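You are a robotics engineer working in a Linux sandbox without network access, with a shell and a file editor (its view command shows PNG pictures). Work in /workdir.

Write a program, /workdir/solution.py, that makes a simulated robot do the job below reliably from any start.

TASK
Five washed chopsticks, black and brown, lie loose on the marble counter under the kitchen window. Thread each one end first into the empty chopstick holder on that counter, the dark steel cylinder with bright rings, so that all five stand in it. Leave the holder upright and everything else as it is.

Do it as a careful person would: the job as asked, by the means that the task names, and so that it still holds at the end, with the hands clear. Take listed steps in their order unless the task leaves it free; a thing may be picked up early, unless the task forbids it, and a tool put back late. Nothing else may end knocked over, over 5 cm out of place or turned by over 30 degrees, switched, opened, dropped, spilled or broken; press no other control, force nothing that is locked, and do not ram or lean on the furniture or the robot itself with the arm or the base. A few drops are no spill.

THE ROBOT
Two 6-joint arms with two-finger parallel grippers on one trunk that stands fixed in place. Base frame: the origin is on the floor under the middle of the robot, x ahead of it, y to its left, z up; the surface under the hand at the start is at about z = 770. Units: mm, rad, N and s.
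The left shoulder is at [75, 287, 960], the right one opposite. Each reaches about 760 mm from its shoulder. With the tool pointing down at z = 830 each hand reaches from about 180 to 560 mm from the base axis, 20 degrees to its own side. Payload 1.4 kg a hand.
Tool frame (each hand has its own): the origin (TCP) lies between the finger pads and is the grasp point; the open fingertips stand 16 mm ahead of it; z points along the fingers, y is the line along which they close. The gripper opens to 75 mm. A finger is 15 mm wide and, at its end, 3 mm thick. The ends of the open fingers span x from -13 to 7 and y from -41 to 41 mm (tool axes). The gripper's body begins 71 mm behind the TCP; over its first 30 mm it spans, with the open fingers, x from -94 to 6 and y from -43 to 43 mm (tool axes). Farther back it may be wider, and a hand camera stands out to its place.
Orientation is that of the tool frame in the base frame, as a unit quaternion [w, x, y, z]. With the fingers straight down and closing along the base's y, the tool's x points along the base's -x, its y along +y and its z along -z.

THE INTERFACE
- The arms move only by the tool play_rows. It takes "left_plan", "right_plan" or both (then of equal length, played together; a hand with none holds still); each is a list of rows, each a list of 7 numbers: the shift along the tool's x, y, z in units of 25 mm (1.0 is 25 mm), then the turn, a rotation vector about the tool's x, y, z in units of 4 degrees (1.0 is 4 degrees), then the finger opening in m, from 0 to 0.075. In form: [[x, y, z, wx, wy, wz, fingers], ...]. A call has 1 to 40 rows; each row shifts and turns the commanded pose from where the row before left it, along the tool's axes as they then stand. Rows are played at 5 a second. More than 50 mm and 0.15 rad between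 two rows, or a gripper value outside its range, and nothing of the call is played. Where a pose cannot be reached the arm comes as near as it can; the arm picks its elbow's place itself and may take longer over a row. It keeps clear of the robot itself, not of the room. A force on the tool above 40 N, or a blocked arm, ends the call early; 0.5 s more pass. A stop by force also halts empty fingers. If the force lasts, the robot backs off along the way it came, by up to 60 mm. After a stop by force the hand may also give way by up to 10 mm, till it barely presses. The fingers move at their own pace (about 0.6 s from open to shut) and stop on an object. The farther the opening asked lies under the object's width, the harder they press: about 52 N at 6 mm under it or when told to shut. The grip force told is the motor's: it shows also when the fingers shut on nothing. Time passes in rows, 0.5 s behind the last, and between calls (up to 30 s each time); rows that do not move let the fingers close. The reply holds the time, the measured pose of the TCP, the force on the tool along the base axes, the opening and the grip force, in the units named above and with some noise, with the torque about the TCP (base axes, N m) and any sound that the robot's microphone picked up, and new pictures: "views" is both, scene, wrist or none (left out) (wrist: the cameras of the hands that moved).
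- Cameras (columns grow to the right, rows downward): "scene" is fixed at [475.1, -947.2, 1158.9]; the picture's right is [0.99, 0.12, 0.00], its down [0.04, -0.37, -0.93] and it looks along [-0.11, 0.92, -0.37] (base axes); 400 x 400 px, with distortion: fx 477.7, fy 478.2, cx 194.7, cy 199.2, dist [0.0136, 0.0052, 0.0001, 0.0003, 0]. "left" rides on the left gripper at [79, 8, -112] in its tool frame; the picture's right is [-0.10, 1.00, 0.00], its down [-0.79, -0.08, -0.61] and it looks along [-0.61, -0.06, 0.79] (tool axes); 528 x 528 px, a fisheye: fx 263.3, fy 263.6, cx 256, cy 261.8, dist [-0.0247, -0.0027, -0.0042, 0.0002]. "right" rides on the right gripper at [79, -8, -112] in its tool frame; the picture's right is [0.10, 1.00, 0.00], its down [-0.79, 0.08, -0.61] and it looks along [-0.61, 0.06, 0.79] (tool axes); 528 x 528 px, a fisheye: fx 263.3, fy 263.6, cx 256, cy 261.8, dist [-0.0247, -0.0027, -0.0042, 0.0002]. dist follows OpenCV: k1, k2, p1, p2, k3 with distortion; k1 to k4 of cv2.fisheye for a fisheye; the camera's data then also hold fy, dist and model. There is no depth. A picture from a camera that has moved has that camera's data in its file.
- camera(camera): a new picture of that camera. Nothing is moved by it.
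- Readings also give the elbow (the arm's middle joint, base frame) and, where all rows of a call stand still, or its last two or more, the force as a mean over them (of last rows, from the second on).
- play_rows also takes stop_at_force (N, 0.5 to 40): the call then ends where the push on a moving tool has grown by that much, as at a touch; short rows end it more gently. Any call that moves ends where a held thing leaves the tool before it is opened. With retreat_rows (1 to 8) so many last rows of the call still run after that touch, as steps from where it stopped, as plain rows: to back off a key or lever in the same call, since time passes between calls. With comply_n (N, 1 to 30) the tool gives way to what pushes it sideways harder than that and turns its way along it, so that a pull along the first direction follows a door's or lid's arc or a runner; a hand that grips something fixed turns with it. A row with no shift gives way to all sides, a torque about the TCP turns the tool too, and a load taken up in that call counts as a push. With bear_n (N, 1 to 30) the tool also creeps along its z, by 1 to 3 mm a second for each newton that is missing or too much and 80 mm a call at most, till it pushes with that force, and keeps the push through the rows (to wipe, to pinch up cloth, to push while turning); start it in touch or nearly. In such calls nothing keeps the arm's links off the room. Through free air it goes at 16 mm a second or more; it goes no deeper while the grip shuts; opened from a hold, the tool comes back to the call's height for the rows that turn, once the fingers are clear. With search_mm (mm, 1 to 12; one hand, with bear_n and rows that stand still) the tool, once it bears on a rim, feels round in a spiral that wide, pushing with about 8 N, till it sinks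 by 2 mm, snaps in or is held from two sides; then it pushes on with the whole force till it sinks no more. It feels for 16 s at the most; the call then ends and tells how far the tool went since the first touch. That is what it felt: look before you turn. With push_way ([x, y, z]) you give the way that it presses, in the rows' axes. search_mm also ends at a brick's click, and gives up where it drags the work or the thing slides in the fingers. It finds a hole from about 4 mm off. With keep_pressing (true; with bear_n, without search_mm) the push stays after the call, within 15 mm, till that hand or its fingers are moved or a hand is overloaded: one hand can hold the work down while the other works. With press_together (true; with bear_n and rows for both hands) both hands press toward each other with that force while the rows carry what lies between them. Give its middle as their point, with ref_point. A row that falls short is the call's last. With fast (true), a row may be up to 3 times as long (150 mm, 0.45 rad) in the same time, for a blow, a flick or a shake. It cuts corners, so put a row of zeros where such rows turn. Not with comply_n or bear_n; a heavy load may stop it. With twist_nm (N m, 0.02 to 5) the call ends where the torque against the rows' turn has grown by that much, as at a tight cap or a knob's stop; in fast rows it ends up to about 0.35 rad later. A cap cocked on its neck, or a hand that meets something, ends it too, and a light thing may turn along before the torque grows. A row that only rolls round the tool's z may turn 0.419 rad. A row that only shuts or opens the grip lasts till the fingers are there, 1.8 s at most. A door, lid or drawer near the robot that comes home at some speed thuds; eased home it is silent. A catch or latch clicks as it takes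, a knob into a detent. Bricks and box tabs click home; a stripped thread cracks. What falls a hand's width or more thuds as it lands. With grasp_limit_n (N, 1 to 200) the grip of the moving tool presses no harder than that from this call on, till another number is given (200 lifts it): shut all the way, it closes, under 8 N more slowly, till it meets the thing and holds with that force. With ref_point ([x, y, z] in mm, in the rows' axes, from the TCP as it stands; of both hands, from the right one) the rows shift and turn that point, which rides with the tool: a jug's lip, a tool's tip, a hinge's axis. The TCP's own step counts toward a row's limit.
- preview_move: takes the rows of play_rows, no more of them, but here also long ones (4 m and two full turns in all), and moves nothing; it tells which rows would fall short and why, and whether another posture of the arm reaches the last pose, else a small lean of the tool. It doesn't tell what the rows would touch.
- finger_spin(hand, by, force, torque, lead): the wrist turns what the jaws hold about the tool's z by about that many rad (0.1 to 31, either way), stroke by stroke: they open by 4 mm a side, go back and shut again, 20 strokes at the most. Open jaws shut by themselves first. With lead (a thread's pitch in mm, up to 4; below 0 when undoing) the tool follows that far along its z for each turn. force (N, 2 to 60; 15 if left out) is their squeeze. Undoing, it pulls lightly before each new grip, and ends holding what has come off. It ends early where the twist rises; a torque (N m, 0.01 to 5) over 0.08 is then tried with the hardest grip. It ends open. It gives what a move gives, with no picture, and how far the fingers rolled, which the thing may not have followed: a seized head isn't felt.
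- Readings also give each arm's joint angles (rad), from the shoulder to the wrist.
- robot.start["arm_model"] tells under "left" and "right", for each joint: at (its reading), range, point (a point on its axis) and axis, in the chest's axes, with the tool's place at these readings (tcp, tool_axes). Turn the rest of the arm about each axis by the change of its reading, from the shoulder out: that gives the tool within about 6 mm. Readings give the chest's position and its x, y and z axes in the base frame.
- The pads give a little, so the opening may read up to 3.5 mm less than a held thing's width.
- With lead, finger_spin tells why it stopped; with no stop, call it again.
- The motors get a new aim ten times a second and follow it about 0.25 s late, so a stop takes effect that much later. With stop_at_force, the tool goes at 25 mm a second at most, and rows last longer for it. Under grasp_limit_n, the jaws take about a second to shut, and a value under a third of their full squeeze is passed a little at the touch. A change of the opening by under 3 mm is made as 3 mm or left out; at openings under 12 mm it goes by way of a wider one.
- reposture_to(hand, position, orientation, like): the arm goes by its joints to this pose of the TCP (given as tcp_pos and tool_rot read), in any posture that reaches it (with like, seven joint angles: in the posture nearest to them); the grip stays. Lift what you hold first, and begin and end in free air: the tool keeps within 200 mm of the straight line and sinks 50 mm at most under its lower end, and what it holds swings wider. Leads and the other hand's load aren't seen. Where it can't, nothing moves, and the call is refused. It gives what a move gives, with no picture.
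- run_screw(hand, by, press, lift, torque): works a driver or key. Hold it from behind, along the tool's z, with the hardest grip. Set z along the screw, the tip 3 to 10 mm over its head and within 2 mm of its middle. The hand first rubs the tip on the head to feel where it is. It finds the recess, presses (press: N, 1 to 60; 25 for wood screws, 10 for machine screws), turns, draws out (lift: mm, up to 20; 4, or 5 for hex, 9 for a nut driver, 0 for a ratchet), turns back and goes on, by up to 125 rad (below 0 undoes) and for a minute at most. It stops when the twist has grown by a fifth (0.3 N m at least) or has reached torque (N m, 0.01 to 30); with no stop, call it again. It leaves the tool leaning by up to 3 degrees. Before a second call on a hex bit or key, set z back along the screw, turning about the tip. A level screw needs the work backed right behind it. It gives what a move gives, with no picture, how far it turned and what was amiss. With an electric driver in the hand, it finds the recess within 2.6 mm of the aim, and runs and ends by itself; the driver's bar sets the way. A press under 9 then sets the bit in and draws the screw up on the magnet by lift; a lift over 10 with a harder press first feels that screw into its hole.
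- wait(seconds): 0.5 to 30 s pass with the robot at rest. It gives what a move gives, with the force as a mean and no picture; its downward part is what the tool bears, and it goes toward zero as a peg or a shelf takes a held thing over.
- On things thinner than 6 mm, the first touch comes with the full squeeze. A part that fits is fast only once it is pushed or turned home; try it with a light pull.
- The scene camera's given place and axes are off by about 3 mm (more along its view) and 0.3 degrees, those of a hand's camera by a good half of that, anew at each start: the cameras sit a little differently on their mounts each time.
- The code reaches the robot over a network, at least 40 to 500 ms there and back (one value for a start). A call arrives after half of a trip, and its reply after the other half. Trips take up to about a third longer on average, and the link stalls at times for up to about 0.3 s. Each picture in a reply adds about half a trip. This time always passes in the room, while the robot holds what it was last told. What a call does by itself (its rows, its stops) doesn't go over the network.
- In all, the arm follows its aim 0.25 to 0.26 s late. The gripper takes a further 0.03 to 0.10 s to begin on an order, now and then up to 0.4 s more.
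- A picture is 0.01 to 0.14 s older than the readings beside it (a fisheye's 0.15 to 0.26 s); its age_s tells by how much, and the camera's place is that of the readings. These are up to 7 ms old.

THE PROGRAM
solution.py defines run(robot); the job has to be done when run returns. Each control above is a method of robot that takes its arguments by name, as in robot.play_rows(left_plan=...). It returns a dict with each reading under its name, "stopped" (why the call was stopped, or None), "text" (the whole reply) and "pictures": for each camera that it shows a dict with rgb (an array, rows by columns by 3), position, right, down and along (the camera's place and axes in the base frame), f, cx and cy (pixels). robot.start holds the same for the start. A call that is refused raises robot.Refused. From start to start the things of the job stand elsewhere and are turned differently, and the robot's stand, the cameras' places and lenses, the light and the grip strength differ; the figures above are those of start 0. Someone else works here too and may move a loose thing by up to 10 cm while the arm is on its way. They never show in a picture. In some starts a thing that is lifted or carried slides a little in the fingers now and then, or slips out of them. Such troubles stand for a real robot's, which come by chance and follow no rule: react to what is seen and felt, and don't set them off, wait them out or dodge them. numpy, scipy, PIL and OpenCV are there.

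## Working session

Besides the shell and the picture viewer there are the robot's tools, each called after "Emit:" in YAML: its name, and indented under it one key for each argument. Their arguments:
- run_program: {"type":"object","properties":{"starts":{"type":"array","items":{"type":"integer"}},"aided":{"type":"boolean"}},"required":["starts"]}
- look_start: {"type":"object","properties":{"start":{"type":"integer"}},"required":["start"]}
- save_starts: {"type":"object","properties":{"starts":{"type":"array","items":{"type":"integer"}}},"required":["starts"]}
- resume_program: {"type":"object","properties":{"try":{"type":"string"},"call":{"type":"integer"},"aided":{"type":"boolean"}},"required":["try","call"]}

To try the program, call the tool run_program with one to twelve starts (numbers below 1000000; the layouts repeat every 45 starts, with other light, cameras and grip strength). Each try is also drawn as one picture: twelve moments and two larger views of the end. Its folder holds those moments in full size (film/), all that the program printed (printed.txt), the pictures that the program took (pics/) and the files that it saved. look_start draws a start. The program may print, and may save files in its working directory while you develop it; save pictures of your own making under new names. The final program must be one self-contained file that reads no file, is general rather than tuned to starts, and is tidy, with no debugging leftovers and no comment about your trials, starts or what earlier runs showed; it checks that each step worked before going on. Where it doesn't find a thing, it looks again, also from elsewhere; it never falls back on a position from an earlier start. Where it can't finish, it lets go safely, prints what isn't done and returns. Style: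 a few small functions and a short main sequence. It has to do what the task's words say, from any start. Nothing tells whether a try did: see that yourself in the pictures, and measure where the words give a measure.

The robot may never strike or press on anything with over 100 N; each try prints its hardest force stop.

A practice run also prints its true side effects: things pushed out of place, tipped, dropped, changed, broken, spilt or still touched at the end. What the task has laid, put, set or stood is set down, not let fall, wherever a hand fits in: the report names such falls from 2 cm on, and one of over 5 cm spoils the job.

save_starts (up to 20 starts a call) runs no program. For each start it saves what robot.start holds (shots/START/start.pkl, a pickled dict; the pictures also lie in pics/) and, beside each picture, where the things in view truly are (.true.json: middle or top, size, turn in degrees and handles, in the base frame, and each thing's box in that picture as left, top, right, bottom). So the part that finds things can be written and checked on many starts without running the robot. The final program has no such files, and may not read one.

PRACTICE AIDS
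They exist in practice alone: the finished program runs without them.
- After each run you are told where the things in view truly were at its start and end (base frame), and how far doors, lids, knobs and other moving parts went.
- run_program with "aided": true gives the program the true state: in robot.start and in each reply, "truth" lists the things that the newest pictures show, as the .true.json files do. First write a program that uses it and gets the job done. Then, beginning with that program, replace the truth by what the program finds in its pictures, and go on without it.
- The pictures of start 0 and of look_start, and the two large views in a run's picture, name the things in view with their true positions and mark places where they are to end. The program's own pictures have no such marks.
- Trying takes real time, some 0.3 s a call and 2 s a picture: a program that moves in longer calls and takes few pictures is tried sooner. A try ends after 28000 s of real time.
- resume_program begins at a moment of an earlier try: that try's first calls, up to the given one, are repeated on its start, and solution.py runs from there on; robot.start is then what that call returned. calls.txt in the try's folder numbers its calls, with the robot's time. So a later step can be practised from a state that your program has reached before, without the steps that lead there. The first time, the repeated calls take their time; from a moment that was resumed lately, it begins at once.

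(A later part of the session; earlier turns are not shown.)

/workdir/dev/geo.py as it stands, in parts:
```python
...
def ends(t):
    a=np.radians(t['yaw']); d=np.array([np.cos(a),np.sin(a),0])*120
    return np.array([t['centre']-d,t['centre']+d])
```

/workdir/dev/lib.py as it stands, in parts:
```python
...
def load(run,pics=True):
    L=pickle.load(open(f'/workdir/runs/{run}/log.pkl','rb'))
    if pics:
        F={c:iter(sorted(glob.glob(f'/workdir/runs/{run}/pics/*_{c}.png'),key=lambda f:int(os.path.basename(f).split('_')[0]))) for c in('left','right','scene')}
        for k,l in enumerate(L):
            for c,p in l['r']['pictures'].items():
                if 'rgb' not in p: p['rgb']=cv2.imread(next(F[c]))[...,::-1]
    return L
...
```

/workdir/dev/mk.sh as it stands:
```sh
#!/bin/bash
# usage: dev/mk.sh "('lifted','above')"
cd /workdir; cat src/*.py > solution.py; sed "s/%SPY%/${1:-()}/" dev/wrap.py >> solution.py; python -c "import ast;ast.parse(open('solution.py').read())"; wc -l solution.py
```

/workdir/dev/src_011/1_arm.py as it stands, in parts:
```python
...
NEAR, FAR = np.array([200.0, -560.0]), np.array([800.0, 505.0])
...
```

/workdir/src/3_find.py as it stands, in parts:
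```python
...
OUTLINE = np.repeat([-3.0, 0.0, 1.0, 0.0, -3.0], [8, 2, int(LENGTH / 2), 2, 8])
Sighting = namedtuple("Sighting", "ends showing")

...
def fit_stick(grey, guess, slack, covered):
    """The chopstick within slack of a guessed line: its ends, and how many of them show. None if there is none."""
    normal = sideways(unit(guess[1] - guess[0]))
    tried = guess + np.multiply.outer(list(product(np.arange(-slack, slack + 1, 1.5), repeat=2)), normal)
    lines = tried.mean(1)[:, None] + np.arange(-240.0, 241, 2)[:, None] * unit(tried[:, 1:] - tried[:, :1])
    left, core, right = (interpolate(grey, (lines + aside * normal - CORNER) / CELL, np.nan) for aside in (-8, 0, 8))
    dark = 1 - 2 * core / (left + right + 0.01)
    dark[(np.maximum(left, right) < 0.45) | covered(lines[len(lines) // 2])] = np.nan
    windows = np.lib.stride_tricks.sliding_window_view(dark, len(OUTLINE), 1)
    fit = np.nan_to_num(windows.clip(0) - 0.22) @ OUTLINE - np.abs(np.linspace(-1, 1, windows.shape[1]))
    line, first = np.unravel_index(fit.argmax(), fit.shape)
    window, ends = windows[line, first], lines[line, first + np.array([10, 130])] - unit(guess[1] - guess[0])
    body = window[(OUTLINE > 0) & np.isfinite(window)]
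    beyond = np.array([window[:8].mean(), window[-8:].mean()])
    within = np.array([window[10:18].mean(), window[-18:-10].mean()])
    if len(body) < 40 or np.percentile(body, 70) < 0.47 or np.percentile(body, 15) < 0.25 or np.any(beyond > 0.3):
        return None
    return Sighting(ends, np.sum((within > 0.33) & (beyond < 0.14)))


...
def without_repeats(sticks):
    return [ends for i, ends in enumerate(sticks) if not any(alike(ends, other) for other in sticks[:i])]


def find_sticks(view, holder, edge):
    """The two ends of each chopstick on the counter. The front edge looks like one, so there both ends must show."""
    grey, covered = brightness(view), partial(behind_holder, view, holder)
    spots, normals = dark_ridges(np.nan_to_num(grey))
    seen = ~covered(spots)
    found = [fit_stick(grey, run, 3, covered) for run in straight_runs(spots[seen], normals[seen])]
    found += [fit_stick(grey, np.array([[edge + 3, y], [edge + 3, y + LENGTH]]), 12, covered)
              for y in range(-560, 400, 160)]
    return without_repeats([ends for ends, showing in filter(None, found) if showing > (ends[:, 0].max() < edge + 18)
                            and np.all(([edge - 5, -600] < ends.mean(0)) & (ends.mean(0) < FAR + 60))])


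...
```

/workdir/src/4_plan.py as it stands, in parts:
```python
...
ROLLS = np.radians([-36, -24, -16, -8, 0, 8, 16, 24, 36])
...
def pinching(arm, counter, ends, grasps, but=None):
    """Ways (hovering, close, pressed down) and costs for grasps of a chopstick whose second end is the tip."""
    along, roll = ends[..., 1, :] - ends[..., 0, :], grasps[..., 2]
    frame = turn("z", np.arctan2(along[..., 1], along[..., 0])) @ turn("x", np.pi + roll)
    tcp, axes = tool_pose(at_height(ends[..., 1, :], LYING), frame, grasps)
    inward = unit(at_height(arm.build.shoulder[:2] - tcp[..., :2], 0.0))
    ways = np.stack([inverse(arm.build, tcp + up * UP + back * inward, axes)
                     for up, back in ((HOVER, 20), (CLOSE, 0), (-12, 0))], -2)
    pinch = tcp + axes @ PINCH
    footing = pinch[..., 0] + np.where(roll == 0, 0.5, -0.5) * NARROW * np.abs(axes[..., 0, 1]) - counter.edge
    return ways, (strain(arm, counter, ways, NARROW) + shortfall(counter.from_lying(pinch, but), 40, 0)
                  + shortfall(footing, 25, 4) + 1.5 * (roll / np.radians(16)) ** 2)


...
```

```bash
cd /workdir; cat dev/simplan.py dev/simdist.py dev/lib.py dev/wrap.py dev/fault.py dev/stats.py; ls runs; nproc
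```

```text
exec(open('dev/lib.py').read())
LAY=pickle.load(open('dev/lay.pkl','rb'))
class FA:
    def __init__(s,side):
        s.side=side; s.build=nominal(side); s.hold=None; s.opening=WIDE; s.failed=[]; g=SIGN[side]
        s.home=s.q=inverse(s.build,np.array([420,210*g,1040.]),aimed(*np.radians([-42*g,125,0])))
def clut(th):
    b=[t['centre'][:2] for t in th if t['name']=='cooking oil bottle'] or [[430,500]]
    b=np.array(b[0]); return np.minimum(np.linalg.norm(GRID-b,axis=-1)-70,np.linalg.norm(GRID-b-[255,-30],axis=-1)-85)
def go(arm,c,goal):
    w=[arm.q]+route(arm,c,arm.q,goal); r=min(free_room(arm,c,np.linspace(a,b,50)).min() for a,b in zip(w,w[1:])); e=min(free_room(arm,c,np.array([w[0],w[-1]])))
    arm.q=goal; return '%d:%d/%d'%(len(w)-2,r,e)
def sim(lay,verbose=True):
    A={s:FA(s) for s in SIGN}
    for s in A: A[s].other=A[OTHER[s]]
    c=Counter(317 if [t['centre'][0] for t in lay['things'] if t['name']=='cooking oil bottle'][:1]==[480] else 267,clut(lay['things'])); c.holder=lay['holder']; c.lying=list(lay['sticks']); out=[]
    for it in range(10):
        if not c.lying: break
        try: arm,ends,order,g=choose_pick(A,c)
        except Setback: out.append('UNREACH '+str(c.lying)); break
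        q,cost=pinching(arm,c,ends[::order],g[None],ends); q=q[0]
        t='%s(%d,%d,%d)%.1f '%(arm.side[0],np.degrees(g[0]),g[1],np.degrees(g[2]),cost[0])+go(arm,c,q[0])
        arm.hold=g[:2]; arm.opening=0; c.lying=[e for e in c.lying if e is not ends]
        w,lean,cost=threading(arm,c,arm.hold) if g[1]==END_HOLDS[0,1] else (0,0,np.inf)
        if cost<RELAY_COST:
            t+=' '+go(arm,c,w[0]); ahead=np.arctan2(*(c.holder-arm.build.shoulder[:2])[::-1])
            P=held_points(forward(arm.build,w[0]),arm.hold)[[-1,0]]
            t+=' in e%d r%d %.1f'%(np.degrees(np.arccos(min(1,unit(P[0]-P[1])[2]))),(np.degrees(np.arctan2(lean[1],lean[0])-ahead)+180)%360-180,cost); c.leans.append(lean)
        else:
            sp,w=choose_spot(arm,A,c); t+=' RELAY '+go(arm,c,w[0])+' %s %.1f'%(sp.round().astype(int).ravel(),NOTES[-1][1]['cost']); c.lying.append(sp)
        arm.hold=None; arm.opening=WIDE; arm.q=arm.home; out.append(t)
    return out
if __name__=='__main__':
  a=FA('left'); print([joint_room(Arm.posture(a,*p)).round(2) for p in FARTHER_LOOKOUTS+LOOKOUTS])
  for s in map(int,sys.argv[1:]):
    t=time.time(); o=sim(LAY[s]); print(s,' | '.join(o),'%.0fs'%(time.time()-t))
exec(open('dev/simplan.py').read().split("if __name__")[0])
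rng=np.random.default_rng(1); bad=0;n=0
for s in range(30):
    lay=LAY[s]; dx=50 if [t['centre'][0] for t in lay['things'] if t['name']=='cooking oil bottle'][:1]==[480] else 0
    A={k:FA(k) for k in SIGN}; c=Counter(267+dx,clut(lay['things'])); c.holder=lay['holder']; c.leans=[np.array([1.,0])]
    F={k:finishing_costs(A[k],c) for k in A}
    for e in lay['sticks']:
        for _ in range(4):
            a=rng.uniform(0,7); d=rng.uniform(40,100)*np.array([np.cos(a),np.sin(a)]); m=e.mean(0)
            u=m+d+(e-m)@turn('z',rng.uniform(-.5,.5))[:2,:2]
            P=np.linspace(*u,25)
            if u.mean(0)[0]<270+dx or P[:,0].max()>805+dx or from_segment(c.holder,u)<50 or interpolate(c.clutter,(P-CORNER)/CELL,100).min()<-10: continue
            cost=min((pinching(A[k],c,u[::o],GRASPS)[1]+F[k]).min() for k in A for o in(1,-1)); n+=1
            if np.isinf(cost): bad+=1; print(s,c.holder,u.round().ravel())
print(bad,n)
import sys,pickle,glob,os,time,numpy as np,cv2
sys.path.insert(0,'/workdir/dev')
from mont import mont
np.set_printoptions(suppress=True,linewidth=220,precision=2)
NOTES=[]
def note(tag,**k): NOTES.append((tag,k))
for f in sorted(glob.glob('/workdir/src/*.py')): exec(compile(open(f).read(),f,'exec'))
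def load(run,pics=True):
    L=pickle.load(open(f'/workdir/runs/{run}/log.pkl','rb'))
    if pics:
        F={c:iter(sorted(glob.glob(f'/workdir/runs/{run}/pics/*_{c}.png'),key=lambda f:int(os.path.basename(f).split('_')[0]))) for c in('left','right','scene')}
        for k,l in enumerate(L):
            for c,p in l['r']['pictures'].items():
                if 'rgb' not in p: p['rgb']=cv2.imread(next(F[c]))[...,::-1]
    return L
def true_sticks(things):
    o=[]
    for t in things:
        if t['name']=='chopstick':
            a=np.radians(t['yaw']); d=np.array([np.cos(a),np.sin(a)])*120; o.append([t['centre'][:2]-d,t['centre'][:2]+d])
    return np.array(o)
def true_holder(things):
    for t in things:
        if t['name']=='chopstick holder': return np.array(t.get('top',t.get('centre'))[:2])
def u8(im): return np.clip(np.nan_to_num(im),0,255).astype(np.uint8)[...,::-1].copy()
def cal_views(s):
    L=load(f'006_start{s}'); E,P=pickle.load(open('/workdir/dev/E.pkl','rb'))[s]; E={k:Build(*b) for k,b in E.items()}
    V=[View(c,l['r'],E[c]) for l in L for c in l['r']['pictures'] if c!='scene']
    return L,V,E
def seg_dist(P,e):
    d=e[1]-e[0]; t=np.clip((P-e[0])@d/(d@d),0,1); return np.linalg.norm(P-e[0]-t[...,None]*d,axis=-1)
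def px(p): return tuple(int(round(x)) for x in ((np.array(p)[:2]-CORNER)/CELL)[::-1])
def views_of(run,idx=None):
    L=load(run); B=[{s:Build(*b) for s,b in k.items()} for l in L for t,k in l['notes'] if t=='builds'][0]; V={}
    for i,l in enumerate(L):
        r=l['r']
        if 'left_joint angles' in r: R=r
        for c in r['pictures']:
            if c!='scene' and (idx is None or i in idx): v=View(c,{**R,**r},B[c]); v.truth=r.get('truth'); v.tags=[t for t,_ in l['notes']]; V[i,c]=v
    return V


# ---- dev wrapper
import pickle as _pk, traceback as _tb, time as _tm
_run = run
_LOG = []
_R = []
SPY = %SPY%
class _Rec:
    def __init__(s, robot):
        s._r = robot; s.Refused = robot.Refused; s.start = robot.start
        _LOG.append(dict(name='start', args={}, r=robot.start, notes=[])); _R.append(s)
    def __getattr__(s, n):
        def f(**k):
            r = getattr(s._r, n)(**k)
            _LOG.append(dict(name=n, args=k, r=r, notes=[]))
            return r
        return f
def note(tag, **k):
    if tag == 'run': return
    _LOG[-1]['notes'].append((tag, k))
    if tag in SPY: _R[0].camera(camera='scene'); _LOG[-1]['notes'].append(('spy', dict(tag=tag, **k)))
_cal = calibrate
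def calibrate(views):
    b = _cal(views); note('builds', **{k: tuple(v) for k, v in b.items()}); return b
def run(robot):
    try:
        _run(_Rec(robot))
    except Exception:
        print(_tb.format_exc()[-900:])
    finally:
        for l in _LOG:
            l['r'] = dict(l['r']); l['r']['pictures'] = {c: {a: b for a, b in p.items() if a != 'rgb'} for c, p in l['r'].get('pictures', {}).items()}
        _pk.dump(_LOG, open('log.pkl', 'wb'))


# ---- dev fault injection
_N = dict(pick=0, thread=0, drop=False)
_RNG = np.random.default_rng(int.from_bytes(__import__('os').urandom(4), 'little'))
_pick_up, _thread_in, _play, _choose = pick_up, thread_in, Arm.play, choose_pick
def choose_pick(arms, counter):
    arm, ends, order, grasp = _choose(arms, counter)
    _N['pick'] += 1
    if _N['pick'] in (1, 5):
        for r in _RNG.permutation([-36, 36]):
            g = np.array([*grasp[:2], np.radians(r)])
            if np.isfinite(pinching(arm, counter, ends[::order], g[None], ends)[1][0]):
                grasp = g; print('FAULT roll', r); break
    if _N['pick'] == 4:
        d = 45 * sideways(unit(ends[1] - ends[0])) * _RNG.choice([-1, 1])
        for e in (ends + d, ends - d):
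            if np.isfinite(pinching(arm, counter, e[::order], grasp[None])[1][0]):
                ends += e - ends; print('FAULT moved stick'); break
    return arm, ends, order, grasp
def thread_in(arm, watcher, counter, before, way, lean):
    _N['thread'] += 1
    if _N['thread'] == 1:
        t = _RNG.choice([-16, -10, 10, 16]); arm.hold = arm.hold + [np.radians(t), 0]; way, lean, _ = threading(arm, counter, arm.hold); print('FAULT tilt', t)
    if _N['thread'] in (3, 7):
        _N['drop'] = True
    if _N['thread'] == 5:
        counter.holder = counter.holder + [-30, 55 * _RNG.choice([-1, 1])]; way, lean, _ = threading(arm, counter, arm.hold); print('FAULT holder')
    _thread_in(arm, watcher, counter, before, way, lean)
def _p(self, rows):
    if _N['drop'] and len(rows) > 8:
        _N['drop'] = False; k = _RNG.integers(1, len(rows) - 5); print('FAULT drop at row', k, 'of', len(rows))
        rows = np.vstack([rows[:k], np.tile([0, 0, 0, 0, 0, 0, 0.02], (3, 1)), np.zeros((4, 7))])[:40]
        self.reply = self.robot.play_rows(**{self.side + "_plan": rows.tolist()})
        self.aim_at_reading(); raise Setback('dropped')
    _play(self, rows)
Arm.play = _p
exec(open('/workdir/dev/lib.py').read())
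import re
for run in sys.argv[1:]:
    L=load(run,False); hs=[];to=[];bo=[];sc=[];hp=[];w=[];txt=[];rooms=[]; sup=None
    for i,l in enumerate(L):
        r=l['r']
        if 'left_joint angles' in r: R=r
        for line in r.get('text','').split('\n'):
            if line and l['name'] in('play_rows','wait') and not line.startswith(('left_','right_','clock','chest')) and 'joints allow' not in line: txt.append((i,line[:150]))
        st=any(t=='stock' for t,_ in l['notes'])
        for t,k in l['notes']:
            if t=='hover' and k['seen']: hs.append(np.abs(k['seen'][0][0]-k['ends'][0]).max())
            if t=='touch': to.append(k['off'][2])
            if t=='bottom': bo.append(k['tip'][2]-FLOOR)
            if t=='holder' and not st: sc.append(k['score']); hp.append(k['best'][:2])
            if t in('shut','lifted','bottom'): w.append(R[k['side']+'_gripper_width'])
            if t=='travel': rooms.append(k['room'])
            if t=='stock' and sup is None: sup=k['support']
            if t=='setback': txt.append((i,k['why']))
    g=lambda a:np.round(a).astype(int).tolist()
    print(run,'sup',sup,'hov',g(hs),'touch',g(to),'bot',g(bo),'score %.2f'%min(sc),'spread',g(np.ptp(hp,axis=0)),'w',min(w),max(w),'room',g(min(rooms)),txt)
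003_start0
003_start3
004_start0
005_start0
006_start12
006_start17
006_start2
006_start21
006_start26
006_start4
006_start5
006_start7
007_start0
007_start1
008_start0
008_start1
009_start2
009_start3
009_start4
009_start5
009_start6
009_start7
009_start8
009_start9
010_start0
011_start10
011_start11
011_start12
011_start13
011_start14
011_start15
011_start16
011_start17
011_start18
011_start19
011_start20
011_start21
012_start22
012_start23
012_start24
012_start25
012_start26
012_start28
012_start5
012_start8
2
```

```bash
cd /workdir; sed -i 's/^ROLLS = .*/ROLLS = np.radians([-16, -8, 0, 8, 16])/' src/4_plan.py; (python dev/simplan.py $(seq 0 14) > /tmp/a.txt & python dev/simplan.py $(seq 15 29) > /tmp/b.txt; wait); cat /tmp/a.txt /tmp/b.txt | python -c "
import sys,re
for l in sys.stdin:
    if l[0]=='[': continue
    print(l.split()[0], 'relays',l.count('RELAY'), 'UNREACH' in l, re.findall(r'[lr]\(-?\d+,\d+,-?[1-9]\d*\)[\d.]+',l))
"; time python dev/simdist.py | tail -30
```

```text
0 relays 0 False ['l(5,218,-16)3.9']
1 relays 1 False []
2 relays 0 False ['l(5,218,-16)2.7', 'l(5,218,-16)1.5', 'r(5,218,-8)0.4']
3 relays 0 False ['l(5,218,8)2.0', 'r(25,218,-16)4.8']
4 relays 1 False []
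5 relays 1 False ['l(5,218,-8)0.4', 'r(5,218,-8)0.4']
6 relays 1 False []
7 relays 1 False []
8 relays 1 False []
9 relays 1 False ['l(5,218,-8)0.4', 'r(5,218,-8)0.4']
10 relays 0 False ['l(25,218,-16)5.0']
11 relays 1 False []
12 relays 1 False ['r(5,218,-8)0.4', 'l(14,218,8)2.5']
13 relays 1 False []
14 relays 0 False ['l(25,218,-16)1.6']
15 relays 2 False ['r(5,218,-8)0.4', 'l(-5,120,16)2.9']
16 relays 1 False []
17 relays 1 False []
18 relays 0 False ['l(5,218,8)0.4', 'l(14,218,-8)0.4', 'r(5,218,-8)0.4']
19 relays 1 False ['l(-5,35,8)0.4']
20 relays 1 False []
21 relays 1 False ['r(5,218,-8)0.4']
22 relays 1 False ['l(-5,120,16)1.5']
23 relays 1 False ['r(5,218,8)0.4']
24 relays 1 False ['l(-5,75,8)0.7']
25 relays 1 False []
26 relays 1 False ['l(5,218,-8)0.4', 'r(5,218,-8)0.4', 'r(14,218,-16)1.5', 'l(-5,120,16)1.5']
27 relays 1 False ['l(-5,120,8)0.4']
28 relays 1 False ['l(5,218,-16)2.9', 'l(-5,120,16)1.5']
29 relays 0 False []
5 [740.  90.] [ 657.  -45.  704. -280.]
12 [702. -10.] [587. 360. 773. 209.]
15 [740.  90.] [731. 342. 672. 109.]
15 [740.  90.] [ 649. -115.  699. -350.]
18 [721.  40.] [625.  47. 664. 283.]
18 [721.  40.] [634. -24. 689. 209.]
18 [721.  40.] [ 650. -138.  672. -377.]
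21 [713.  40.] [ 663. -115.  658. -355.]
22 [ 640. -101.] [738. 301. 651.  78.]
22 [ 640. -101.] [714. 212. 651. -20.]
26 [752.  40.] [660.  12. 740. 239.]
26 [752.  40.] [637. 141. 697. 374.]
26 [752.  40.] [ 638. -107.  696. -340.]
27 [601.  40.] [658. 129. 671. 368.]
28 [658.  90.] [677. 440. 702. 202.]
15 558
real	0m4.918s
user	0m4.972s
sys	0m0.151s
```

```bash
cd /workdir; python - <<'E'
import re
p='src/4_plan.py'; s=open(p).read()
s=s.replace("ROLLS = np.radians([-16, -8, 0, 8, 16])","ROLLS, ROLL_COSTS = np.radians([-24, -16, -8, 0, 8, 16, 24]), [15, 2, 0.4, 0, 0.4, 2, 15]")
s=s.replace("1.5 * (roll / np.radians(16)) ** 2)","np.interp(roll, ROLLS, ROLL_COSTS))")
open(p,'w').write(s)
p='src/3_find.py'; s=open(p).read()
s=s.replace('namedtuple("Sighting", "ends showing")','namedtuple("Sighting", "ends showing overlong")')
s=s.replace('''    """The chopstick within slack of a guessed line: its ends, and how many of them show. None if there is none."""''','''    """The chopstick near a guessed line, or None: its ends, how many show, and whether the dark runs on past one."""''')
s=s.replace(" or np.percentile(body, 15) < 0.25 or np.any(beyond > 0.3):"," or np.percentile(body, 15) < 0.25:")
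s=s.replace("return Sighting(ends, np.sum((within > 0.33) & (beyond < 0.14)))","return Sighting(ends, np.sum((within > 0.33) & (beyond < 0.14)), np.any(beyond > 0.3))")
s=s.replace('''    return without_repeats([ends for ends, showing in filter(None, found) if showing > (ends[:, 0].max() < edge + 18)
                            and np.all(([edge - 5, -600] < ends.mean(0)) & (ends.mean(0) < FAR + 60))])''','''    return without_repeats([ends for ends, showing, overlong in filter(None, found)
                            if not overlong and showing > (ends[:, 0].max() < edge + 18)
                            and np.all(([edge - 5, -600] < ends.mean(0)) & (ends.mean(0) < FAR + 60))])''')
open(p,'w').write(s)
E
grep -n "ROLL\|overlong" src/*.py; (python dev/simplan.py $(seq 0 14) > /tmp/a.txt & python dev/simplan.py $(seq 15 29) > /tmp/b.txt; wait); cat /tmp/a.txt /tmp/b.txt | python -c "
import sys,re
for l in sys.stdin:
    if l[0]=='[': continue
    print(l.split()[0], 'relays',l.count('RELAY'), 'UNREACH' in l, re.findall(r'[lr]\(-?\d+,\d+,-?[1-9]\d+\)[\d.]+',l),end=' ; ')
"; python dev/simdist.py | tail -1
python - <<'E'
import pickle,numpy as np
L=pickle.load(open('/workdir/dev/lay.pkl','rb'))
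S=np.array([e for s in range(30) for e in L[s]['sticks']]); print(S.mean(1).min(0),S.mean(1).max(0),S.reshape(-1,2).min(0),S.reshape(-1,2).max(0))
print(np.sort(S[:,:,0].min(1))[-12:])
print(set(round(t['centre'][2]) for s in range(30) for t in L[s]['things'] if t['name']=='chopstick'))
E
```

```text
src/3_find.py:7:Sighting = namedtuple("Sighting", "ends showing overlong")
src/3_find.py:107:    return without_repeats([ends for ends, showing, overlong in filter(None, found)
src/3_find.py:108:                            if not overlong and showing > (ends[:, 0].max() < edge + 18)
src/4_plan.py:12:ROLLS, ROLL_COSTS = np.radians([-24, -16, -8, 0, 8, 16, 24]), [15, 2, 0.4, 0, 0.4, 2, 15]
src/4_plan.py:13:GRASPS = np.array([[*hold, roll] for hold, roll in product([*END_HOLDS, *OTHER_HOLDS], ROLLS)])
src/4_plan.py:112:                  + shortfall(footing, 25, 4) + np.interp(roll, ROLLS, ROLL_COSTS))
src/4_plan.py:144:    return np.repeat(costs, len(ROLLS))
0 relays 0 False ['l(5,218,-16)4.4'] ; 1 relays 1 False [] ; 2 relays 0 False ['l(5,218,-16)3.2', 'l(5,218,-16)2.0'] ; 3 relays 0 False ['r(25,218,-16)5.3'] ; 4 relays 1 False [] ; 5 relays 1 False [] ; 6 relays 1 False [] ; 7 relays 1 False [] ; 8 relays 1 False [] ; 9 relays 1 False [] ; 10 relays 0 False ['l(25,218,-16)5.5'] ; 11 relays 1 False [] ; 12 relays 1 False [] ; 13 relays 1 False [] ; 14 relays 0 False ['l(25,218,-16)2.1'] ; 15 relays 2 False ['l(-5,120,16)3.4'] ; 16 relays 1 False [] ; 17 relays 1 False [] ; 18 relays 0 False [] ; 19 relays 1 False [] ; 20 relays 1 False [] ; 21 relays 1 False [] ; 22 relays 1 False ['l(-5,120,16)2.0'] ; 23 relays 1 False [] ; 24 relays 1 False [] ; 25 relays 1 False [] ; 26 relays 1 False ['r(14,218,-16)2.0', 'l(-5,120,16)2.0'] ; 27 relays 1 False [] ; 28 relays 1 False ['l(5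,218,-16)3.4', 'l(-5,120,16)2.0'] ; 29 relays 0 False [] ; 5 558
[ 280. -450.] [690. 369.] [ 235.16445583 -527.17693036] [798.75693444 488.54336377]
[583.         591.         591.         591.         596.96937253
 603.8120604  609.16221868 610.         610.         619.16221868
 619.71968525 622.        ]
{773}
```

```bash
cd /workdir; dev/mk.sh "('setback',)"; python -m pyflakes solution.py 2>&1 | head
```

```text
1007 solution.py
python3.13: No module named pyflakes
```

Emit:
run_program:
  starts: [67,68,69,70,71,72,73,74,47,55,60,48]

```text
start 67: the program ran to its end; ended at 379 s after 178 calls; force stops 0; side effects: none; picture: runs/013_start67/film.png
truly, at the start (base frame, mm): chopstick middle [281.0, 146.0, 773.0], turned -95.0 degrees; chopstick holder top [640.0, -101.0, 773.0], turned 0.0 degrees; chopstick middle [448.0, 166.0, 773.0], turned 46.0 degrees; chopstick middle [626.0, 152.0, 773.0], turned -104.0 degrees; chopstick middle [433.0, -408.0, 773.0], turned 98.0 degrees; chopstick middle [510.0, -361.0, 773.0], turned -90.0 degrees; chopstick holder middle [640.0, -101.0, 845.0], turned 0.0 degrees; cooking oil bottle middle [430.0, 450.0, 920.0], turned -59.0 degrees
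truly, at the end (base frame, mm): chopstick middle [638.0, -119.0, 884.0], turned 86.0 degrees; chopstick holder top [640.0, -101.0, 773.0], turned 0.0 degrees; chopstick middle [646.0, -126.0, 888.0], turned 118.0 degrees; chopstick middle [654.0, -94.0, 886.0], turned 169.0 degrees; chopstick middle [663.0, -109.0, 885.0], turned 24.0 degrees; chopstick middle [664.0, -102.0, 886.0], turned 25.0 degrees; bottle brush middle [655.0, 421.0, 931.0], turned -1.0 degrees; cooking oil bottle middle [430.0, 450.0, 920.0], turned -59.0 degrees; plastic ladle middle [673.0, 387.0, 939.0], turned -1.0 degrees; chopstick holder middle [640.0, -101.0, 845.0], turned 0.0 degrees; utensil pot middle [685.0, 420.0, 870.0], turned 0.0 degrees
truly, parts that move: noodle machine gap dial turns from 0 (shut) to 120 (open) degrees: 0 at the start, 0 to 0 on the way, 0 at the end; noodle machine roller turns from 0 (shut) to 360 (open) degrees: 0 at the start, 0 to 0 on the way, 0 at the end; pan drawer slides from 0 (shut) to 499 (open) mm: 0 at the start, 0 to 0 on the way, 0 at the end; noodle machine crank turns from 0 (shut) to 360 (open) degrees: 0 at the start, 0 to 0 on the way, 0 at the end; first kitchen window slides from 0 (shut) to 535 (open) mm: 0 at the start, 0 to 0 on the way, 0 at the end
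Done: all chopsticks stand in the holder.

start 68: the program ran to its end; ended at 350 s after 177 calls; force stops 0; side effects: none; picture: runs/013_start68/film.png
truly, at the start (base frame, mm): chopstick middle [351.0, 183.0, 773.0], turned -86.0 degrees; chopstick holder top [643.0, -10.0, 773.0], turned 0.0 degrees; chopstick middle [427.0, 181.0, 773.0], turned -92.0 degrees; chopstick middle [532.0, 161.0, 773.0], turned -56.0 degrees; chopstick middle [431.0, -371.0, 773.0], turned -163.0 degrees; chopstick middle [550.0, -206.0, 773.0], turned -118.0 degrees; cooking oil bottle middle [480.0, 450.0, 920.0], turned -59.0 degrees; chopstick holder middle [643.0, -10.0, 845.0], turned 0.0 degrees; dough slab middle [450.0, -580.0, 781.0], turned 0.0 degrees; rice bowl middle [450.0, 122.0, 544.0], turned 0.0 degrees
truly, at the end (base frame, mm): chopstick middle [659.0, 13.0, 886.0], turned 3.0 degrees; chopstick holder top [643.0, -10.0, 773.0], turned 0.0 degrees; chopstick middle [652.0, -28.0, 883.0], turned -81.0 degrees; chopstick middle [652.0, -17.0, 888.0], turned 135.0 degrees; chopstick middle [643.0, 13.0, 884.0], turned -128.0 degrees; chopstick middle [667.0, -19.0, 885.0], turned 22.0 degrees; cooking oil bottle middle [480.0, 450.0, 920.0], turned -59.0 degrees; bottle brush middle [705.0, 421.0, 931.0], turned -1.0 degrees; plastic ladle middle [723.0, 387.0, 939.0], turned -1.0 degrees; chopstick holder middle [643.0, -10.0, 845.0], turned 0.0 degrees; utensil pot middle [735.0, 420.0, 870.0], turned 0.0 degrees
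truly, parts that move: noodle machine gap dial turns from 0 (shut) to 120 (open) degrees: 0 at the start, 0 to 0 on the way, 0 at the end; first kitchen window slides from 0 (shut) to 535 (open) mm: 0 at the start, 0 to 0 on the way, 0 at the end; pan drawer slides from 0 (shut) to 499 (open) mm: 0 at the start, 0 to 0 on the way, 0 at the end
Done: all chopsticks stand in the holder.

start 69: the program ran to its end; ended at 414 s after 180 calls; force stops 0; side effects: none; picture: runs/013_start69/film.png
truly, at the start (base frame, mm): chopstick middle [328.0, 302.0, 773.0], turned -94.0 degrees; chopstick middle [393.0, 198.0, 773.0], turned 97.0 degrees; chopstick middle [569.0, 117.0, 773.0], turned 22.0 degrees; chopstick middle [417.0, -342.0, 773.0], turned -76.0 degrees; chopstick middle [544.0, -298.0, 773.0], turned -81.0 degrees; chopstick holder middle [627.0, -10.0, 845.0], turned 0.0 degrees
truly, at the end (base frame, mm): chopstick middle [642.0, -23.0, 884.0], turned -12.0 degrees; chopstick holder top [627.0, -10.0, 773.0], turned 0.0 degrees; chopstick middle [641.0, -31.0, 885.0], turned 167.0 degrees; chopstick middle [633.0, -19.0, 892.0], turned 113.0 degrees; chopstick middle [639.0, 12.0, 886.0], turned 16.0 degrees; chopstick middle [648.0, -9.0, 884.0], turned -147.0 degrees; cooking oil bottle middle [480.0, 450.0, 920.0], turned -59.0 degrees; bottle brush middle [705.0, 421.0, 931.0], turned -1.0 degrees; plastic ladle middle [723.0, 387.0, 939.0], turned -1.0 degrees; chopstick holder middle [627.0, -10.0, 845.0], turned 0.0 degrees; utensil pot middle [735.0, 420.0, 870.0], turned 0.0 degrees
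truly, parts that move: noodle machine gap dial turns from 0 (shut) to 120 (open) degrees: 0 at the start, 0 to 0 on the way, 0 at the end; first kitchen window slides from 0 (shut) to 535 (open) mm: 0 at the start, 0 to 0 on the way, 0 at the end; pan drawer slides from 0 (shut) to 499 (open) mm: 0 at the start, 0 to 0 on the way, 0 at the end
Done: all chopsticks stand in the holder.

start 70: the program ran to its end; ended at 367 s after 171 calls; force stops 0; side effects: none; picture: runs/013_start70/film.png
truly, at the start (base frame, mm): chopstick middle [346.0, 221.0, 773.0], turned 102.0 degrees; chopstick holder top [607.0, 90.0, 773.0], turned 0.0 degrees; chopstick middle [396.0, 232.0, 773.0], turned 88.0 degrees; chopstick middle [518.0, 318.0, 773.0], turned -37.0 degrees; chopstick middle [389.0, -262.0, 773.0], turned 113.0 degrees; chopstick middle [514.0, -172.0, 773.0], turned -86.0 degrees; chopstick holder middle [607.0, 90.0, 845.0], turned 0.0 degrees; cooking oil bottle middle [480.0, 550.0, 920.0], turned -59.0 degrees; bottle brush middle [705.0, 521.0, 931.0], turned -1.0 degrees
truly, at the end (base frame, mm): chopstick middle [628.0, 89.0, 884.0], turned -34.0 degrees; chopstick holder top [607.0, 90.0, 773.0], turned 0.0 degrees; chopstick middle [608.0, 108.0, 885.0], turned -132.0 degrees; chopstick middle [629.0, 75.0, 888.0], turned 151.0 degrees; chopstick middle [592.0, 106.0, 884.0], turned 94.0 degrees; chopstick middle [621.0, 106.0, 883.0], turned 18.0 degrees; chopstick holder middle [607.0, 90.0, 845.0], turned 0.0 degrees; dough slab middle [450.0, -480.0, 781.0], turned 0.0 degrees; cooking oil bottle middle [480.0, 550.0, 920.0], turned -59.0 degrees; plastic ladle middle [723.0, 487.0, 939.0], turned -1.0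 degrees; bottle brush middle [705.0, 521.0, 931.0], turned -1.0 degrees; noodle machine gap dial middle [630.0, -541.0, 875.0], turned to 0.0 degrees (shut 0.0, open 120.0)
truly, parts that move: spring scale pan slides from -1 (shut) to 22 (open) mm: 0 at the start, 0 to 0 on the way, 0 at the end; noodle machine gap dial turns from 0 (shut) to 120 (open) degrees: 0 at the start, 0 to 0 on the way, 0 at the end; pan drawer slides from 0 (shut) to 499 (open) mm: 0 at the start, 0 to 0 on the way, 0 at the end; noodle machine crank turns from 0 (shut) to 360 (open) degrees: 0 at the start, 0 to 0 on the way, 0 at the end; plate cupboard door turns from 0 (shut) to 100 (open) degrees: 0 at the start, 0 to 0 on the way, 0 at the end; oil cupboard door turns from 0 (shut) to 100 (open) degrees: 0 at the start, 0 to 0 on the way, 0 at the end; first kitchen window slides from 0 (shut) to 535 (open) mm: 0 at the start, 0 to 0 on the way, 0 at the end
Done: all chopsticks stand in the holder.

start 71: the program ran to its end; ended at 790 s after 437 calls; force stops 0; side effects: none; picture: runs/013_start71/film.png
truly, at the start (base frame, mm): chopstick middle [431.0, 297.0, 773.0], turned -29.0 degrees; chopstick holder top [752.0, 40.0, 773.0], turned 0.0 degrees; chopstick middle [570.0, 237.0, 773.0], turned -98.0 degrees; chopstick middle [630.0, 166.0, 773.0], turned 80.0 degrees; chopstick middle [558.0, -301.0, 773.0], turned 90.0 degrees; chopstick middle [622.0, -220.0, 773.0], turned -90.0 degrees; cooking oil bottle middle [480.0, 500.0, 920.0], turned -59.0 degrees; food cover middle [420.0, 671.0, 1303.0], turned 180.0 degrees; bottle brush middle [705.0, 471.0, 931.0], turned -1.0 degrees
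truly, at the end (base frame, mm): chopstick middle [743.0, 65.0, 888.0], turned 108.0 degrees; chopstick holder top [752.0, 40.0, 773.0], turned 0.0 degrees; chopstick middle [723.0, 44.0, 890.0], turned -165.0 degrees; chopstick middle [773.0, 53.0, 886.0], turned -126.0 degrees; chopstick middle [734.0, 36.0, 883.0], turned -165.0 degrees; chopstick middle [764.0, 51.0, 885.0], turned 68.0 degrees; cooking oil bottle middle [480.0, 500.0, 920.0], turned -59.0 degrees; bottle brush middle [705.0, 471.0, 931.0], turned -1.0 degrees; plastic ladle middle [723.0, 437.0, 939.0], turned -1.0 degrees; dough slab middle [450.0, -530.0, 781.0], turned 0.0 degrees; chopstick holder middle [752.0, 40.0, 845.0], turned 0.0 degrees; utensil pot middle [735.0, 470.0, 870.0], turned 0.0 degrees
truly, parts that move: first kitchen window slides from 0 (shut) to 535 (open) mm: 0 at the start, 0 to 0 on the way, 0 at the end; noodle machine gap dial turns from 0 (shut) to 120 (open) degrees: 0 at the start, 0 to 0 on the way, 0 at the end; noodle machine roller turns from 0 (shut) to 360 (open) degrees: 0 at the start, 0 to 0 on the way, 0 at the end; noodle machine crank turns from 0 (shut) to 360 (open) degrees: 0 at the start, 0 to 0 on the way, 0 at the end; pan drawer slides from 0 (shut) to 499 (open) mm: 0 at the start, 0 to 0 on the way, 0 at the end
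Setback: the chopstick needs another grasp
Setback: the chopstick has turned in the fingers
Setback: the chopstick needs another grasp
Setback: the chopstick needs another grasp
Setback: the fingers did not shut on one chopstick
Setback: the chopstick needs another grasp
Setback: the fingers did not shut on one chopstick
Done: all chopsticks stand in the holder.

start 72: the program ran to its end; ended at 339 s after 178 calls; force stops 0; side effects: none; picture: runs/013_start72/film.png
truly, at the start (base frame, mm): chopstick middle [337.0, 261.0, 773.0], turned 90.0 degrees; chopstick holder top [601.0, 40.0, 773.0], turned 0.0 degrees; chopstick middle [443.0, 221.0, 773.0], turned -93.0 degrees; chopstick middle [598.0, 275.0, 773.0], turned 81.0 degrees; chopstick middle [371.0, -301.0, 773.0], turned -86.0 degrees; chopstick middle [493.0, -143.0, 773.0], turned 103.0 degrees; chopstick holder middle [601.0, 40.0, 845.0], turned 0.0 degrees; cooking oil bottle middle [430.0, 500.0, 920.0], turned -59.0 degrees
truly, at the end (base frame, mm): chopstick middle [620.0, 60.0, 886.0], turned 179.0 degrees; chopstick holder top [601.0, 40.0, 773.0], turned 0.0 degrees; chopstick middle [600.0, 14.0, 885.0], turned -47.0 degrees; chopstick middle [610.0, 20.0, 886.0], turned 137.0 degrees; chopstick middle [612.0, 58.0, 885.0], turned 65.0 degrees; chopstick middle [624.0, 34.0, 885.0], turned -157.0 degrees; plastic ladle middle [673.0, 437.0, 939.0], turned -1.0 degrees; bottle brush middle [655.0, 471.0, 931.0], turned -1.0 degrees; chopstick holder middle [601.0, 40.0, 845.0], turned 0.0 degrees; cooking oil bottle middle [430.0, 500.0, 920.0], turned -59.0 degrees; dough slab middle [400.0, -530.0, 781.0], turned 0.0 degrees; utensil pot middle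 [685.0, 470.0, 870.0], turned 0.0 degrees; noodle machine gap dial middle [580.0, -591.0, 875.0], turned to 0.0 degrees (shut 0.0, open 120.0)
truly, parts that move: noodle machine gap dial turns from 0 (shut) to 120 (open) degrees: 0 at the start, 0 to 0 on the way, 0 at the end; pan drawer slides from 0 (shut) to 499 (open) mm: 0 at the start, 0 to 0 on the way, 0 at the end; first kitchen window slides from 0 (shut) to 535 (open) mm: 0 at the start, 0 to 0 on the way, 0 at the end; spring scale pan slides from -1 (shut) to 22 (open) mm: 0 at the start, 0 to 0 on the way, 0 at the end; noodle machine roller turns from 0 (shut) to 360 (open) degrees: 0 at the start, 0 to 0 on the way, 0 at the end
Done: all chopsticks stand in the holder.

start 73: the program ran to its end; ended at 397 s after 210 calls; force stops 0; side effects: none; picture: runs/013_start73/film.png
truly, at the start (base frame, mm): chopstick middle [367.0, 349.0, 773.0], turned -54.0 degrees; chopstick holder top [658.0, 90.0, 773.0], turned 0.0 degrees; chopstick middle [498.0, 327.0, 773.0], turned 108.0 degrees; chopstick middle [626.0, 304.0, 773.0], turned -87.0 degrees; chopstick middle [511.0, -216.0, 773.0], turned 93.0 degrees; chopstick middle [551.0, -158.0, 773.0], turned -96.0 degrees; cooking oil bottle middle [480.0, 550.0, 920.0], turned -59.0 degrees; chopstick holder middle [658.0, 90.0, 845.0], turned 0.0 degrees; bottle brush middle [705.0, 521.0, 931.0], turned -1.0 degrees; plastic ladle middle [723.0, 487.0, 939.0], turned -1.0 degrees; rice bowl middle [450.0, 222.0, 544.0], turned 0.0 degrees
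truly, at the end (base frame, mm): chopstick middle [680.0, 88.0, 884.0], turned 13.0 degrees; chopstick holder top [658.0, 90.0, 773.0], turned 0.0 degrees; chopstick middle [658.0, 68.0, 883.0], turned 123.0 degrees; chopstick middle [649.0, 73.0, 883.0], turned -99.0 degrees; chopstick middle [679.0, 75.0, 886.0], turned -167.0 degrees; chopstick middle [679.0, 81.0, 885.0], turned 13.0 degrees; chopstick holder middle [658.0, 90.0, 845.0], turned 0.0 degrees; dough slab middle [450.0, -480.0, 781.0], turned 0.0 degrees; cooking oil bottle middle [480.0, 550.0, 920.0], turned -59.0 degrees; plastic ladle middle [723.0, 487.0, 939.0], turned -1.0 degrees; bottle brush middle [705.0, 521.0, 931.0], turned -1.0 degrees; noodle machine gap dial middle [630.0, -541.0, 875.0], turned to 0.0 degrees (shut 0.0, open 120.0)
truly, parts that move: spring scale pan slides from -1 (shut) to 22 (open) mm: 0 at the start, 0 to 0 on the way, 0 at the end; noodle machine gap dial turns from 0 (shut) to 120 (open) degrees: 0 at the start, 0 to 0 on the way, 0 at the end; pan drawer slides from 0 (shut) to 499 (open) mm: 0 at the start, 0 to 0 on the way, 0 at the end; noodle machine crank turns from 0 (shut) to 360 (open) degrees: 0 at the start, 0 to 0 on the way, 0 at the end; plate cupboard door turns from 0 (shut) to 100 (open) degrees: 0 at the start, 0 to 0 on the way, 0 at the end; first kitchen window slides from 0 (shut) to 535 (open) mm: 0 at the start, 0 to 0 on the way, 0 at the end
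Setback: the chopstick needs another grasp
Done: all chopsticks stand in the holder.

start 74: the program ran to its end; ended at 311 s after 158 calls; force stops 0; side effects: none; picture: runs/013_start74/film.png
truly, at the start (base frame, mm): chopstick middle [359.0, 177.0, 773.0], turned 82.0 degrees; chopstick holder top [640.0, 1.0, 773.0], turned 0.0 degrees; chopstick middle [451.0, 111.0, 773.0], turned -92.0 degrees; chopstick middle [515.0, 87.0, 773.0], turned 94.0 degrees; chopstick middle [396.0, -342.0, 773.0], turned -99.0 degrees; chopstick middle [470.0, -160.0, 773.0], turned -89.0 degrees; cooking oil bottle middle [430.0, 500.0, 920.0], turned -59.0 degrees; chopstick holder middle [640.0, 1.0, 845.0], turned 0.0 degrees; bottle brush middle [655.0, 471.0, 931.0], turned -1.0 degrees; plastic ladle middle [673.0, 437.0, 939.0], turned -1.0 degrees
truly, at the end (base frame, mm): chopstick middle [654.0, -6.0, 886.0], turned 118.0 degrees; chopstick holder top [640.0, 1.0, 773.0], turned 0.0 degrees; chopstick middle [661.0, -14.0, 888.0], turned 136.0 degrees; chopstick middle [670.0, 3.0, 890.0], turned -24.0 degrees; chopstick middle [650.0, 12.0, 884.0], turned -139.0 degrees; chopstick middle [635.0, 24.0, 886.0], turned 94.0 degrees; plastic ladle middle [673.0, 437.0, 939.0], turned -1.0 degrees; bottle brush middle [655.0, 471.0, 931.0], turned -1.0 degrees; cooking oil bottle middle [430.0, 500.0, 920.0], turned -59.0 degrees; chopstick holder middle [640.0, 1.0, 845.0], turned 0.0 degrees; utensil pot middle [685.0, 470.0, 870.0], turned 0.0 degrees; dough slab middle [400.0, -530.0, 781.0], turned 0.0 degrees; noodle machine gap dial middle [580.0, -591.0, 875.0], turned to 0.0 degrees (shut 0.0, open 120.0)
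truly, parts that move: noodle machine gap dial turns from 0 (shut) to 120 (open) degrees: 0 at the start, 0 to 0 on the way, 0 at the end; first kitchen window slides from 0 (shut) to 535 (open) mm: 0 at the start, 0 to 0 on the way, 0 at the end; pan drawer slides from 0 (shut) to 499 (open) mm: 0 at the start, 0 to 0 on the way, 0 at the end
Done: all chopsticks stand in the holder.

start 47: the program ran to its end; ended at 327 s after 162 calls; force stops 0; side effects: none; picture: runs/013_start47/film.png
truly, at the start (base frame, mm): chopstick middle [385.0, 272.0, 773.0], turned 5.0 degrees; chopstick holder top [721.0, 90.0, 773.0], turned 0.0 degrees; chopstick middle [559.0, 284.0, 773.0], turned 96.0 degrees; chopstick middle [591.0, 290.0, 773.0], turned 90.0 degrees; chopstick middle [490.0, -241.0, 773.0], turned -122.0 degrees; chopstick middle [591.0, -170.0, 773.0], turned -90.0 degrees; cooking oil bottle middle [430.0, 550.0, 920.0], turned -59.0 degrees; bottle brush middle [655.0, 521.0, 931.0], turned -1.0 degrees; plastic ladle middle [673.0, 487.0, 939.0], turned -1.0 degrees; chopstick holder middle [721.0, 90.0, 845.0], turned 0.0 degrees
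truly, at the end (base frame, mm): chopstick middle [730.0, 71.0, 884.0], turned -30.0 degrees; chopstick holder top [721.0, 90.0, 773.0], turned 0.0 degrees; chopstick middle [740.0, 71.0, 887.0], turned -13.0 degrees; chopstick middle [710.0, 70.0, 884.0], turned 95.0 degrees; chopstick middle [715.0, 85.0, 887.0], turned -114.0 degrees; chopstick middle [702.0, 89.0, 883.0], turned 176.0 degrees; plastic ladle middle [673.0, 487.0, 939.0], turned -1.0 degrees; bottle brush middle [655.0, 521.0, 931.0], turned -1.0 degrees; cooking oil bottle middle [430.0, 550.0, 920.0], turned -59.0 degrees; dough slab middle [400.0, -480.0, 781.0], turned 0.0 degrees; chopstick holder middle [721.0, 90.0, 845.0], turned 0.0 degrees; noodle machine gap dial middle [580.0, -541.0, 875.0], turned to 0.0 degrees (shut 0.0, open 120.0); utensil pot middle [685.0, 520.0, 870.0], turned 0.0 degrees
truly, parts that move: noodle machine gap dial turns from 0 (shut) to 120 (open) degrees: 0 at the start, 0 to 0 on the way, 0 at the end; first kitchen window slides from 0 (shut) to 535 (open) mm: 0 at the start, 0 to 0 on the way, 0 at the end; pan drawer slides from 0 (shut) to 499 (open) mm: 0 at the start, 0 to 0 on the way, 0 at the end; noodle machine crank turns from 0 (shut) to 360 (open) degrees: 0 at the start, 0 to 0 on the way, 0 at the end; noodle machine roller turns from 0 (shut) to 360 (open) degrees: 0 at the start, 0 to 0 on the way, 0 at the end; spring scale pan slides from -1 (shut) to 22 (open) mm: 0 at the start, 0 to 0 on the way, 0 at the end
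Done: all chopsticks stand in the holder.

start 55: the program ran to its end; ended at 311 s after 160 calls; force stops 0; side effects: none; picture: runs/013_start55/film.png
truly, at the start (base frame, mm): chopstick middle [323.0, 369.0, 773.0], turned 95.0 degrees; chopstick holder top [640.0, 73.0, 773.0], turned 0.0 degrees; chopstick middle [445.0, 148.0, 773.0], turned -102.0 degrees; chopstick middle [555.0, 276.0, 773.0], turned 83.0 degrees; chopstick middle [452.0, -264.0, 773.0], turned 79.0 degrees; chopstick middle [510.0, -187.0, 773.0], turned -90.0 degrees; cooking oil bottle middle [430.0, 500.0, 920.0], turned -59.0 degrees; bottle brush middle [655.0, 471.0, 931.0], turned -1.0 degrees; chopstick holder middle [640.0, 73.0, 845.0], turned 0.0 degrees; plastic ladle middle [673.0, 437.0, 939.0], turned -1.0 degrees; utensil pot middle [685.0, 470.0, 870.0], turned 0.0 degrees
truly, at the end (base frame, mm): chopstick middle [661.0, 80.0, 884.0], turned 164.0 degrees; chopstick holder top [640.0, 73.0, 773.0], turned 0.0 degrees; chopstick middle [650.0, 54.0, 883.0], turned 89.0 degrees; chopstick middle [645.0, 58.0, 891.0], turned 118.0 degrees; chopstick middle [627.0, 90.0, 884.0], turned 97.0 degrees; chopstick middle [643.0, 96.0, 885.0], turned 54.0 degrees; plastic ladle middle [673.0, 437.0, 939.0], turned -1.0 degrees; bottle brush middle [655.0, 471.0, 931.0], turned -1.0 degrees; cooking oil bottle middle [430.0, 500.0, 920.0], turned -59.0 degrees; chopstick holder middle [640.0, 73.0, 845.0], turned 0.0 degrees; dough slab middle [400.0, -530.0, 781.0], turned 0.0 degrees; utensil pot middle [685.0, 470.0, 870.0], turned 0.0 degrees; noodle machine gap dial middle [580.0, -591.0, 875.0], turned to 0.0 degrees (shut 0.0, open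 120.0)
truly, parts that move: noodle machine gap dial turns from 0 (shut) to 120 (open) degrees: 0 at the start, 0 to 0 on the way, 0 at the end; first kitchen window slides from 0 (shut) to 535 (open) mm: 0 at the start, 0 to 0 on the way, 0 at the end; oil cupboard door turns from 0 (shut) to 100 (open) degrees: 0 at the start, 0 to 0 on the way, 0 at the end; pan drawer slides from 0 (shut) to 499 (open) mm: 0 at the start, 0 to 0 on the way, 0 at the end; plate cupboard door turns from 0 (shut) to 100 (open) degrees: 0 at the start, 0 to 0 on the way, 0 at the end
Done: all chopsticks stand in the holder.

start 60: the program ran to its end; ended at 382 s after 199 calls; force stops 0; side effects: none; picture: runs/013_start60/film.png
truly, at the start (base frame, mm): chopstick middle [374.0, 220.0, 773.0], turned -114.0 degrees; chopstick holder top [740.0, 90.0, 773.0], turned 0.0 degrees; chopstick middle [507.0, 227.0, 773.0], turned -101.0 degrees; chopstick middle [640.0, 181.0, 773.0], turned -100.0 degrees; chopstick middle [478.0, -192.0, 773.0], turned -163.0 degrees; chopstick middle [610.0, -170.0, 773.0], turned -90.0 degrees; cooking oil bottle middle [430.0, 550.0, 920.0], turned -59.0 degrees; chopstick holder middle [740.0, 90.0, 845.0], turned 0.0 degrees; plastic ladle middle [673.0, 487.0, 939.0], turned -1.0 degrees; bottle brush middle [655.0, 521.0, 931.0], turned -1.0 degrees
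truly, at the end (base frame, mm): chopstick middle [721.0, 72.0, 887.0], turned -85.0 degrees; chopstick holder top [740.0, 90.0, 773.0], turned 0.0 degrees; chopstick middle [748.0, 107.0, 882.0], turned -127.0 degrees; chopstick middle [755.0, 104.0, 883.0], turned 53.0 degrees; chopstick middle [760.0, 98.0, 883.0], turned -127.0 degrees; chopstick middle [728.0, 70.0, 884.0], turned -85.0 degrees; plastic ladle middle [673.0, 487.0, 939.0], turned -1.0 degrees; bottle brush middle [655.0, 521.0, 931.0], turned -1.0 degrees; cooking oil bottle middle [430.0, 550.0, 920.0], turned -59.0 degrees; dough slab middle [400.0, -480.0, 781.0], turned 0.0 degrees; chopstick holder middle [740.0, 90.0, 845.0], turned 0.0 degrees; noodle machine gap dial middle [580.0, -541.0, 875.0], turned to 0.0 degrees (shut 0.0, open 120.0); utensil pot middle [685.0, 520.0, 870.0], turned 0.0 degrees
truly, parts that move: noodle machine gap dial turns from 0 (shut) to 120 (open) degrees: 0 at the start, 0 to 0 on the way, 0 at the end; spring scale pan slides from -1 (shut) to 22 (open) mm: 0 at the start, 0 to 0 on the way, 0 at the end; first kitchen window slides from 0 (shut) to 535 (open) mm: 0 at the start, 0 to 0 on the way, 0 at the end; pan drawer slides from 0 (shut) to 499 (open) mm: 0 at the start, 0 to 0 on the way, 0 at the end; noodle machine crank turns from 0 (shut) to 360 (open) degrees: 0 at the start, 0 to 0 on the way, 0 at the end
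Done: all chopsticks stand in the holder.

start 48: the program ran to its end; ended at 368 s after 181 calls; force stops 0; side effects: none; picture: runs/013_start48/film.png
truly, at the start (base frame, mm): chopstick middle [316.0, 219.0, 773.0], turned 72.0 degrees; chopstick holder top [588.0, 90.0, 773.0], turned 0.0 degrees; chopstick middle [410.0, 258.0, 773.0], turned 79.0 degrees; chopstick middle [534.0, 276.0, 773.0], turned 102.0 degrees; chopstick middle [383.0, -271.0, 773.0], turned -70.0 degrees; chopstick middle [501.0, -100.0, 773.0], turned -17.0 degrees; chopstick holder middle [588.0, 90.0, 845.0], turned 0.0 degrees; cooking oil bottle middle [430.0, 550.0, 920.0], turned -59.0 degrees
truly, at the end (base frame, mm): chopstick middle [608.0, 90.0, 883.0], turned 162.0 degrees; chopstick holder top [588.0, 90.0, 773.0], turned 0.0 degrees; chopstick middle [609.0, 96.0, 884.0], turned 162.0 degrees; chopstick middle [611.0, 75.0, 889.0], turned -32.0 degrees; chopstick middle [591.0, 110.0, 884.0], turned 50.0 degrees; chopstick middle [587.0, 101.0, 892.0], turned -101.0 degrees; chopstick holder middle [588.0, 90.0, 845.0], turned 0.0 degrees; plastic ladle middle [673.0, 487.0, 939.0], turned -1.0 degrees; bottle brush middle [655.0, 521.0, 931.0], turned -1.0 degrees; cooking oil bottle middle [430.0, 550.0, 920.0], turned -59.0 degrees; dough slab middle [400.0, -480.0, 781.0], turned 0.0 degrees; noodle machine gap dial middle [580.0, -541.0, 875.0], turned to 0.0 degrees (shut 0.0, open 120.0); utensil pot middle [685.0, 520.0, 870.0], turned 0.0 degrees
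truly, parts that move: noodle machine gap dial turns from 0 (shut) to 120 (open) degrees: 0 at the start, 0 to 0 on the way, 0 at the end; first kitchen window slides from 0 (shut) to 535 (open) mm: 0 at the start, 0 to 0 on the way, 0 at the end; noodle machine crank turns from 0 (shut) to 360 (open) degrees: 0 at the start, 0 to 0 on the way, 0 at the end; pan drawer slides from 0 (shut) to 499 (open) mm: 0 at the start, 0 to 0 on the way, 0 at the end; spring scale pan slides from -1 (shut) to 22 (open) mm: 0 at the start, 0 to 0 on the way, 0 at the end
Done: all chopsticks stand in the holder.
```

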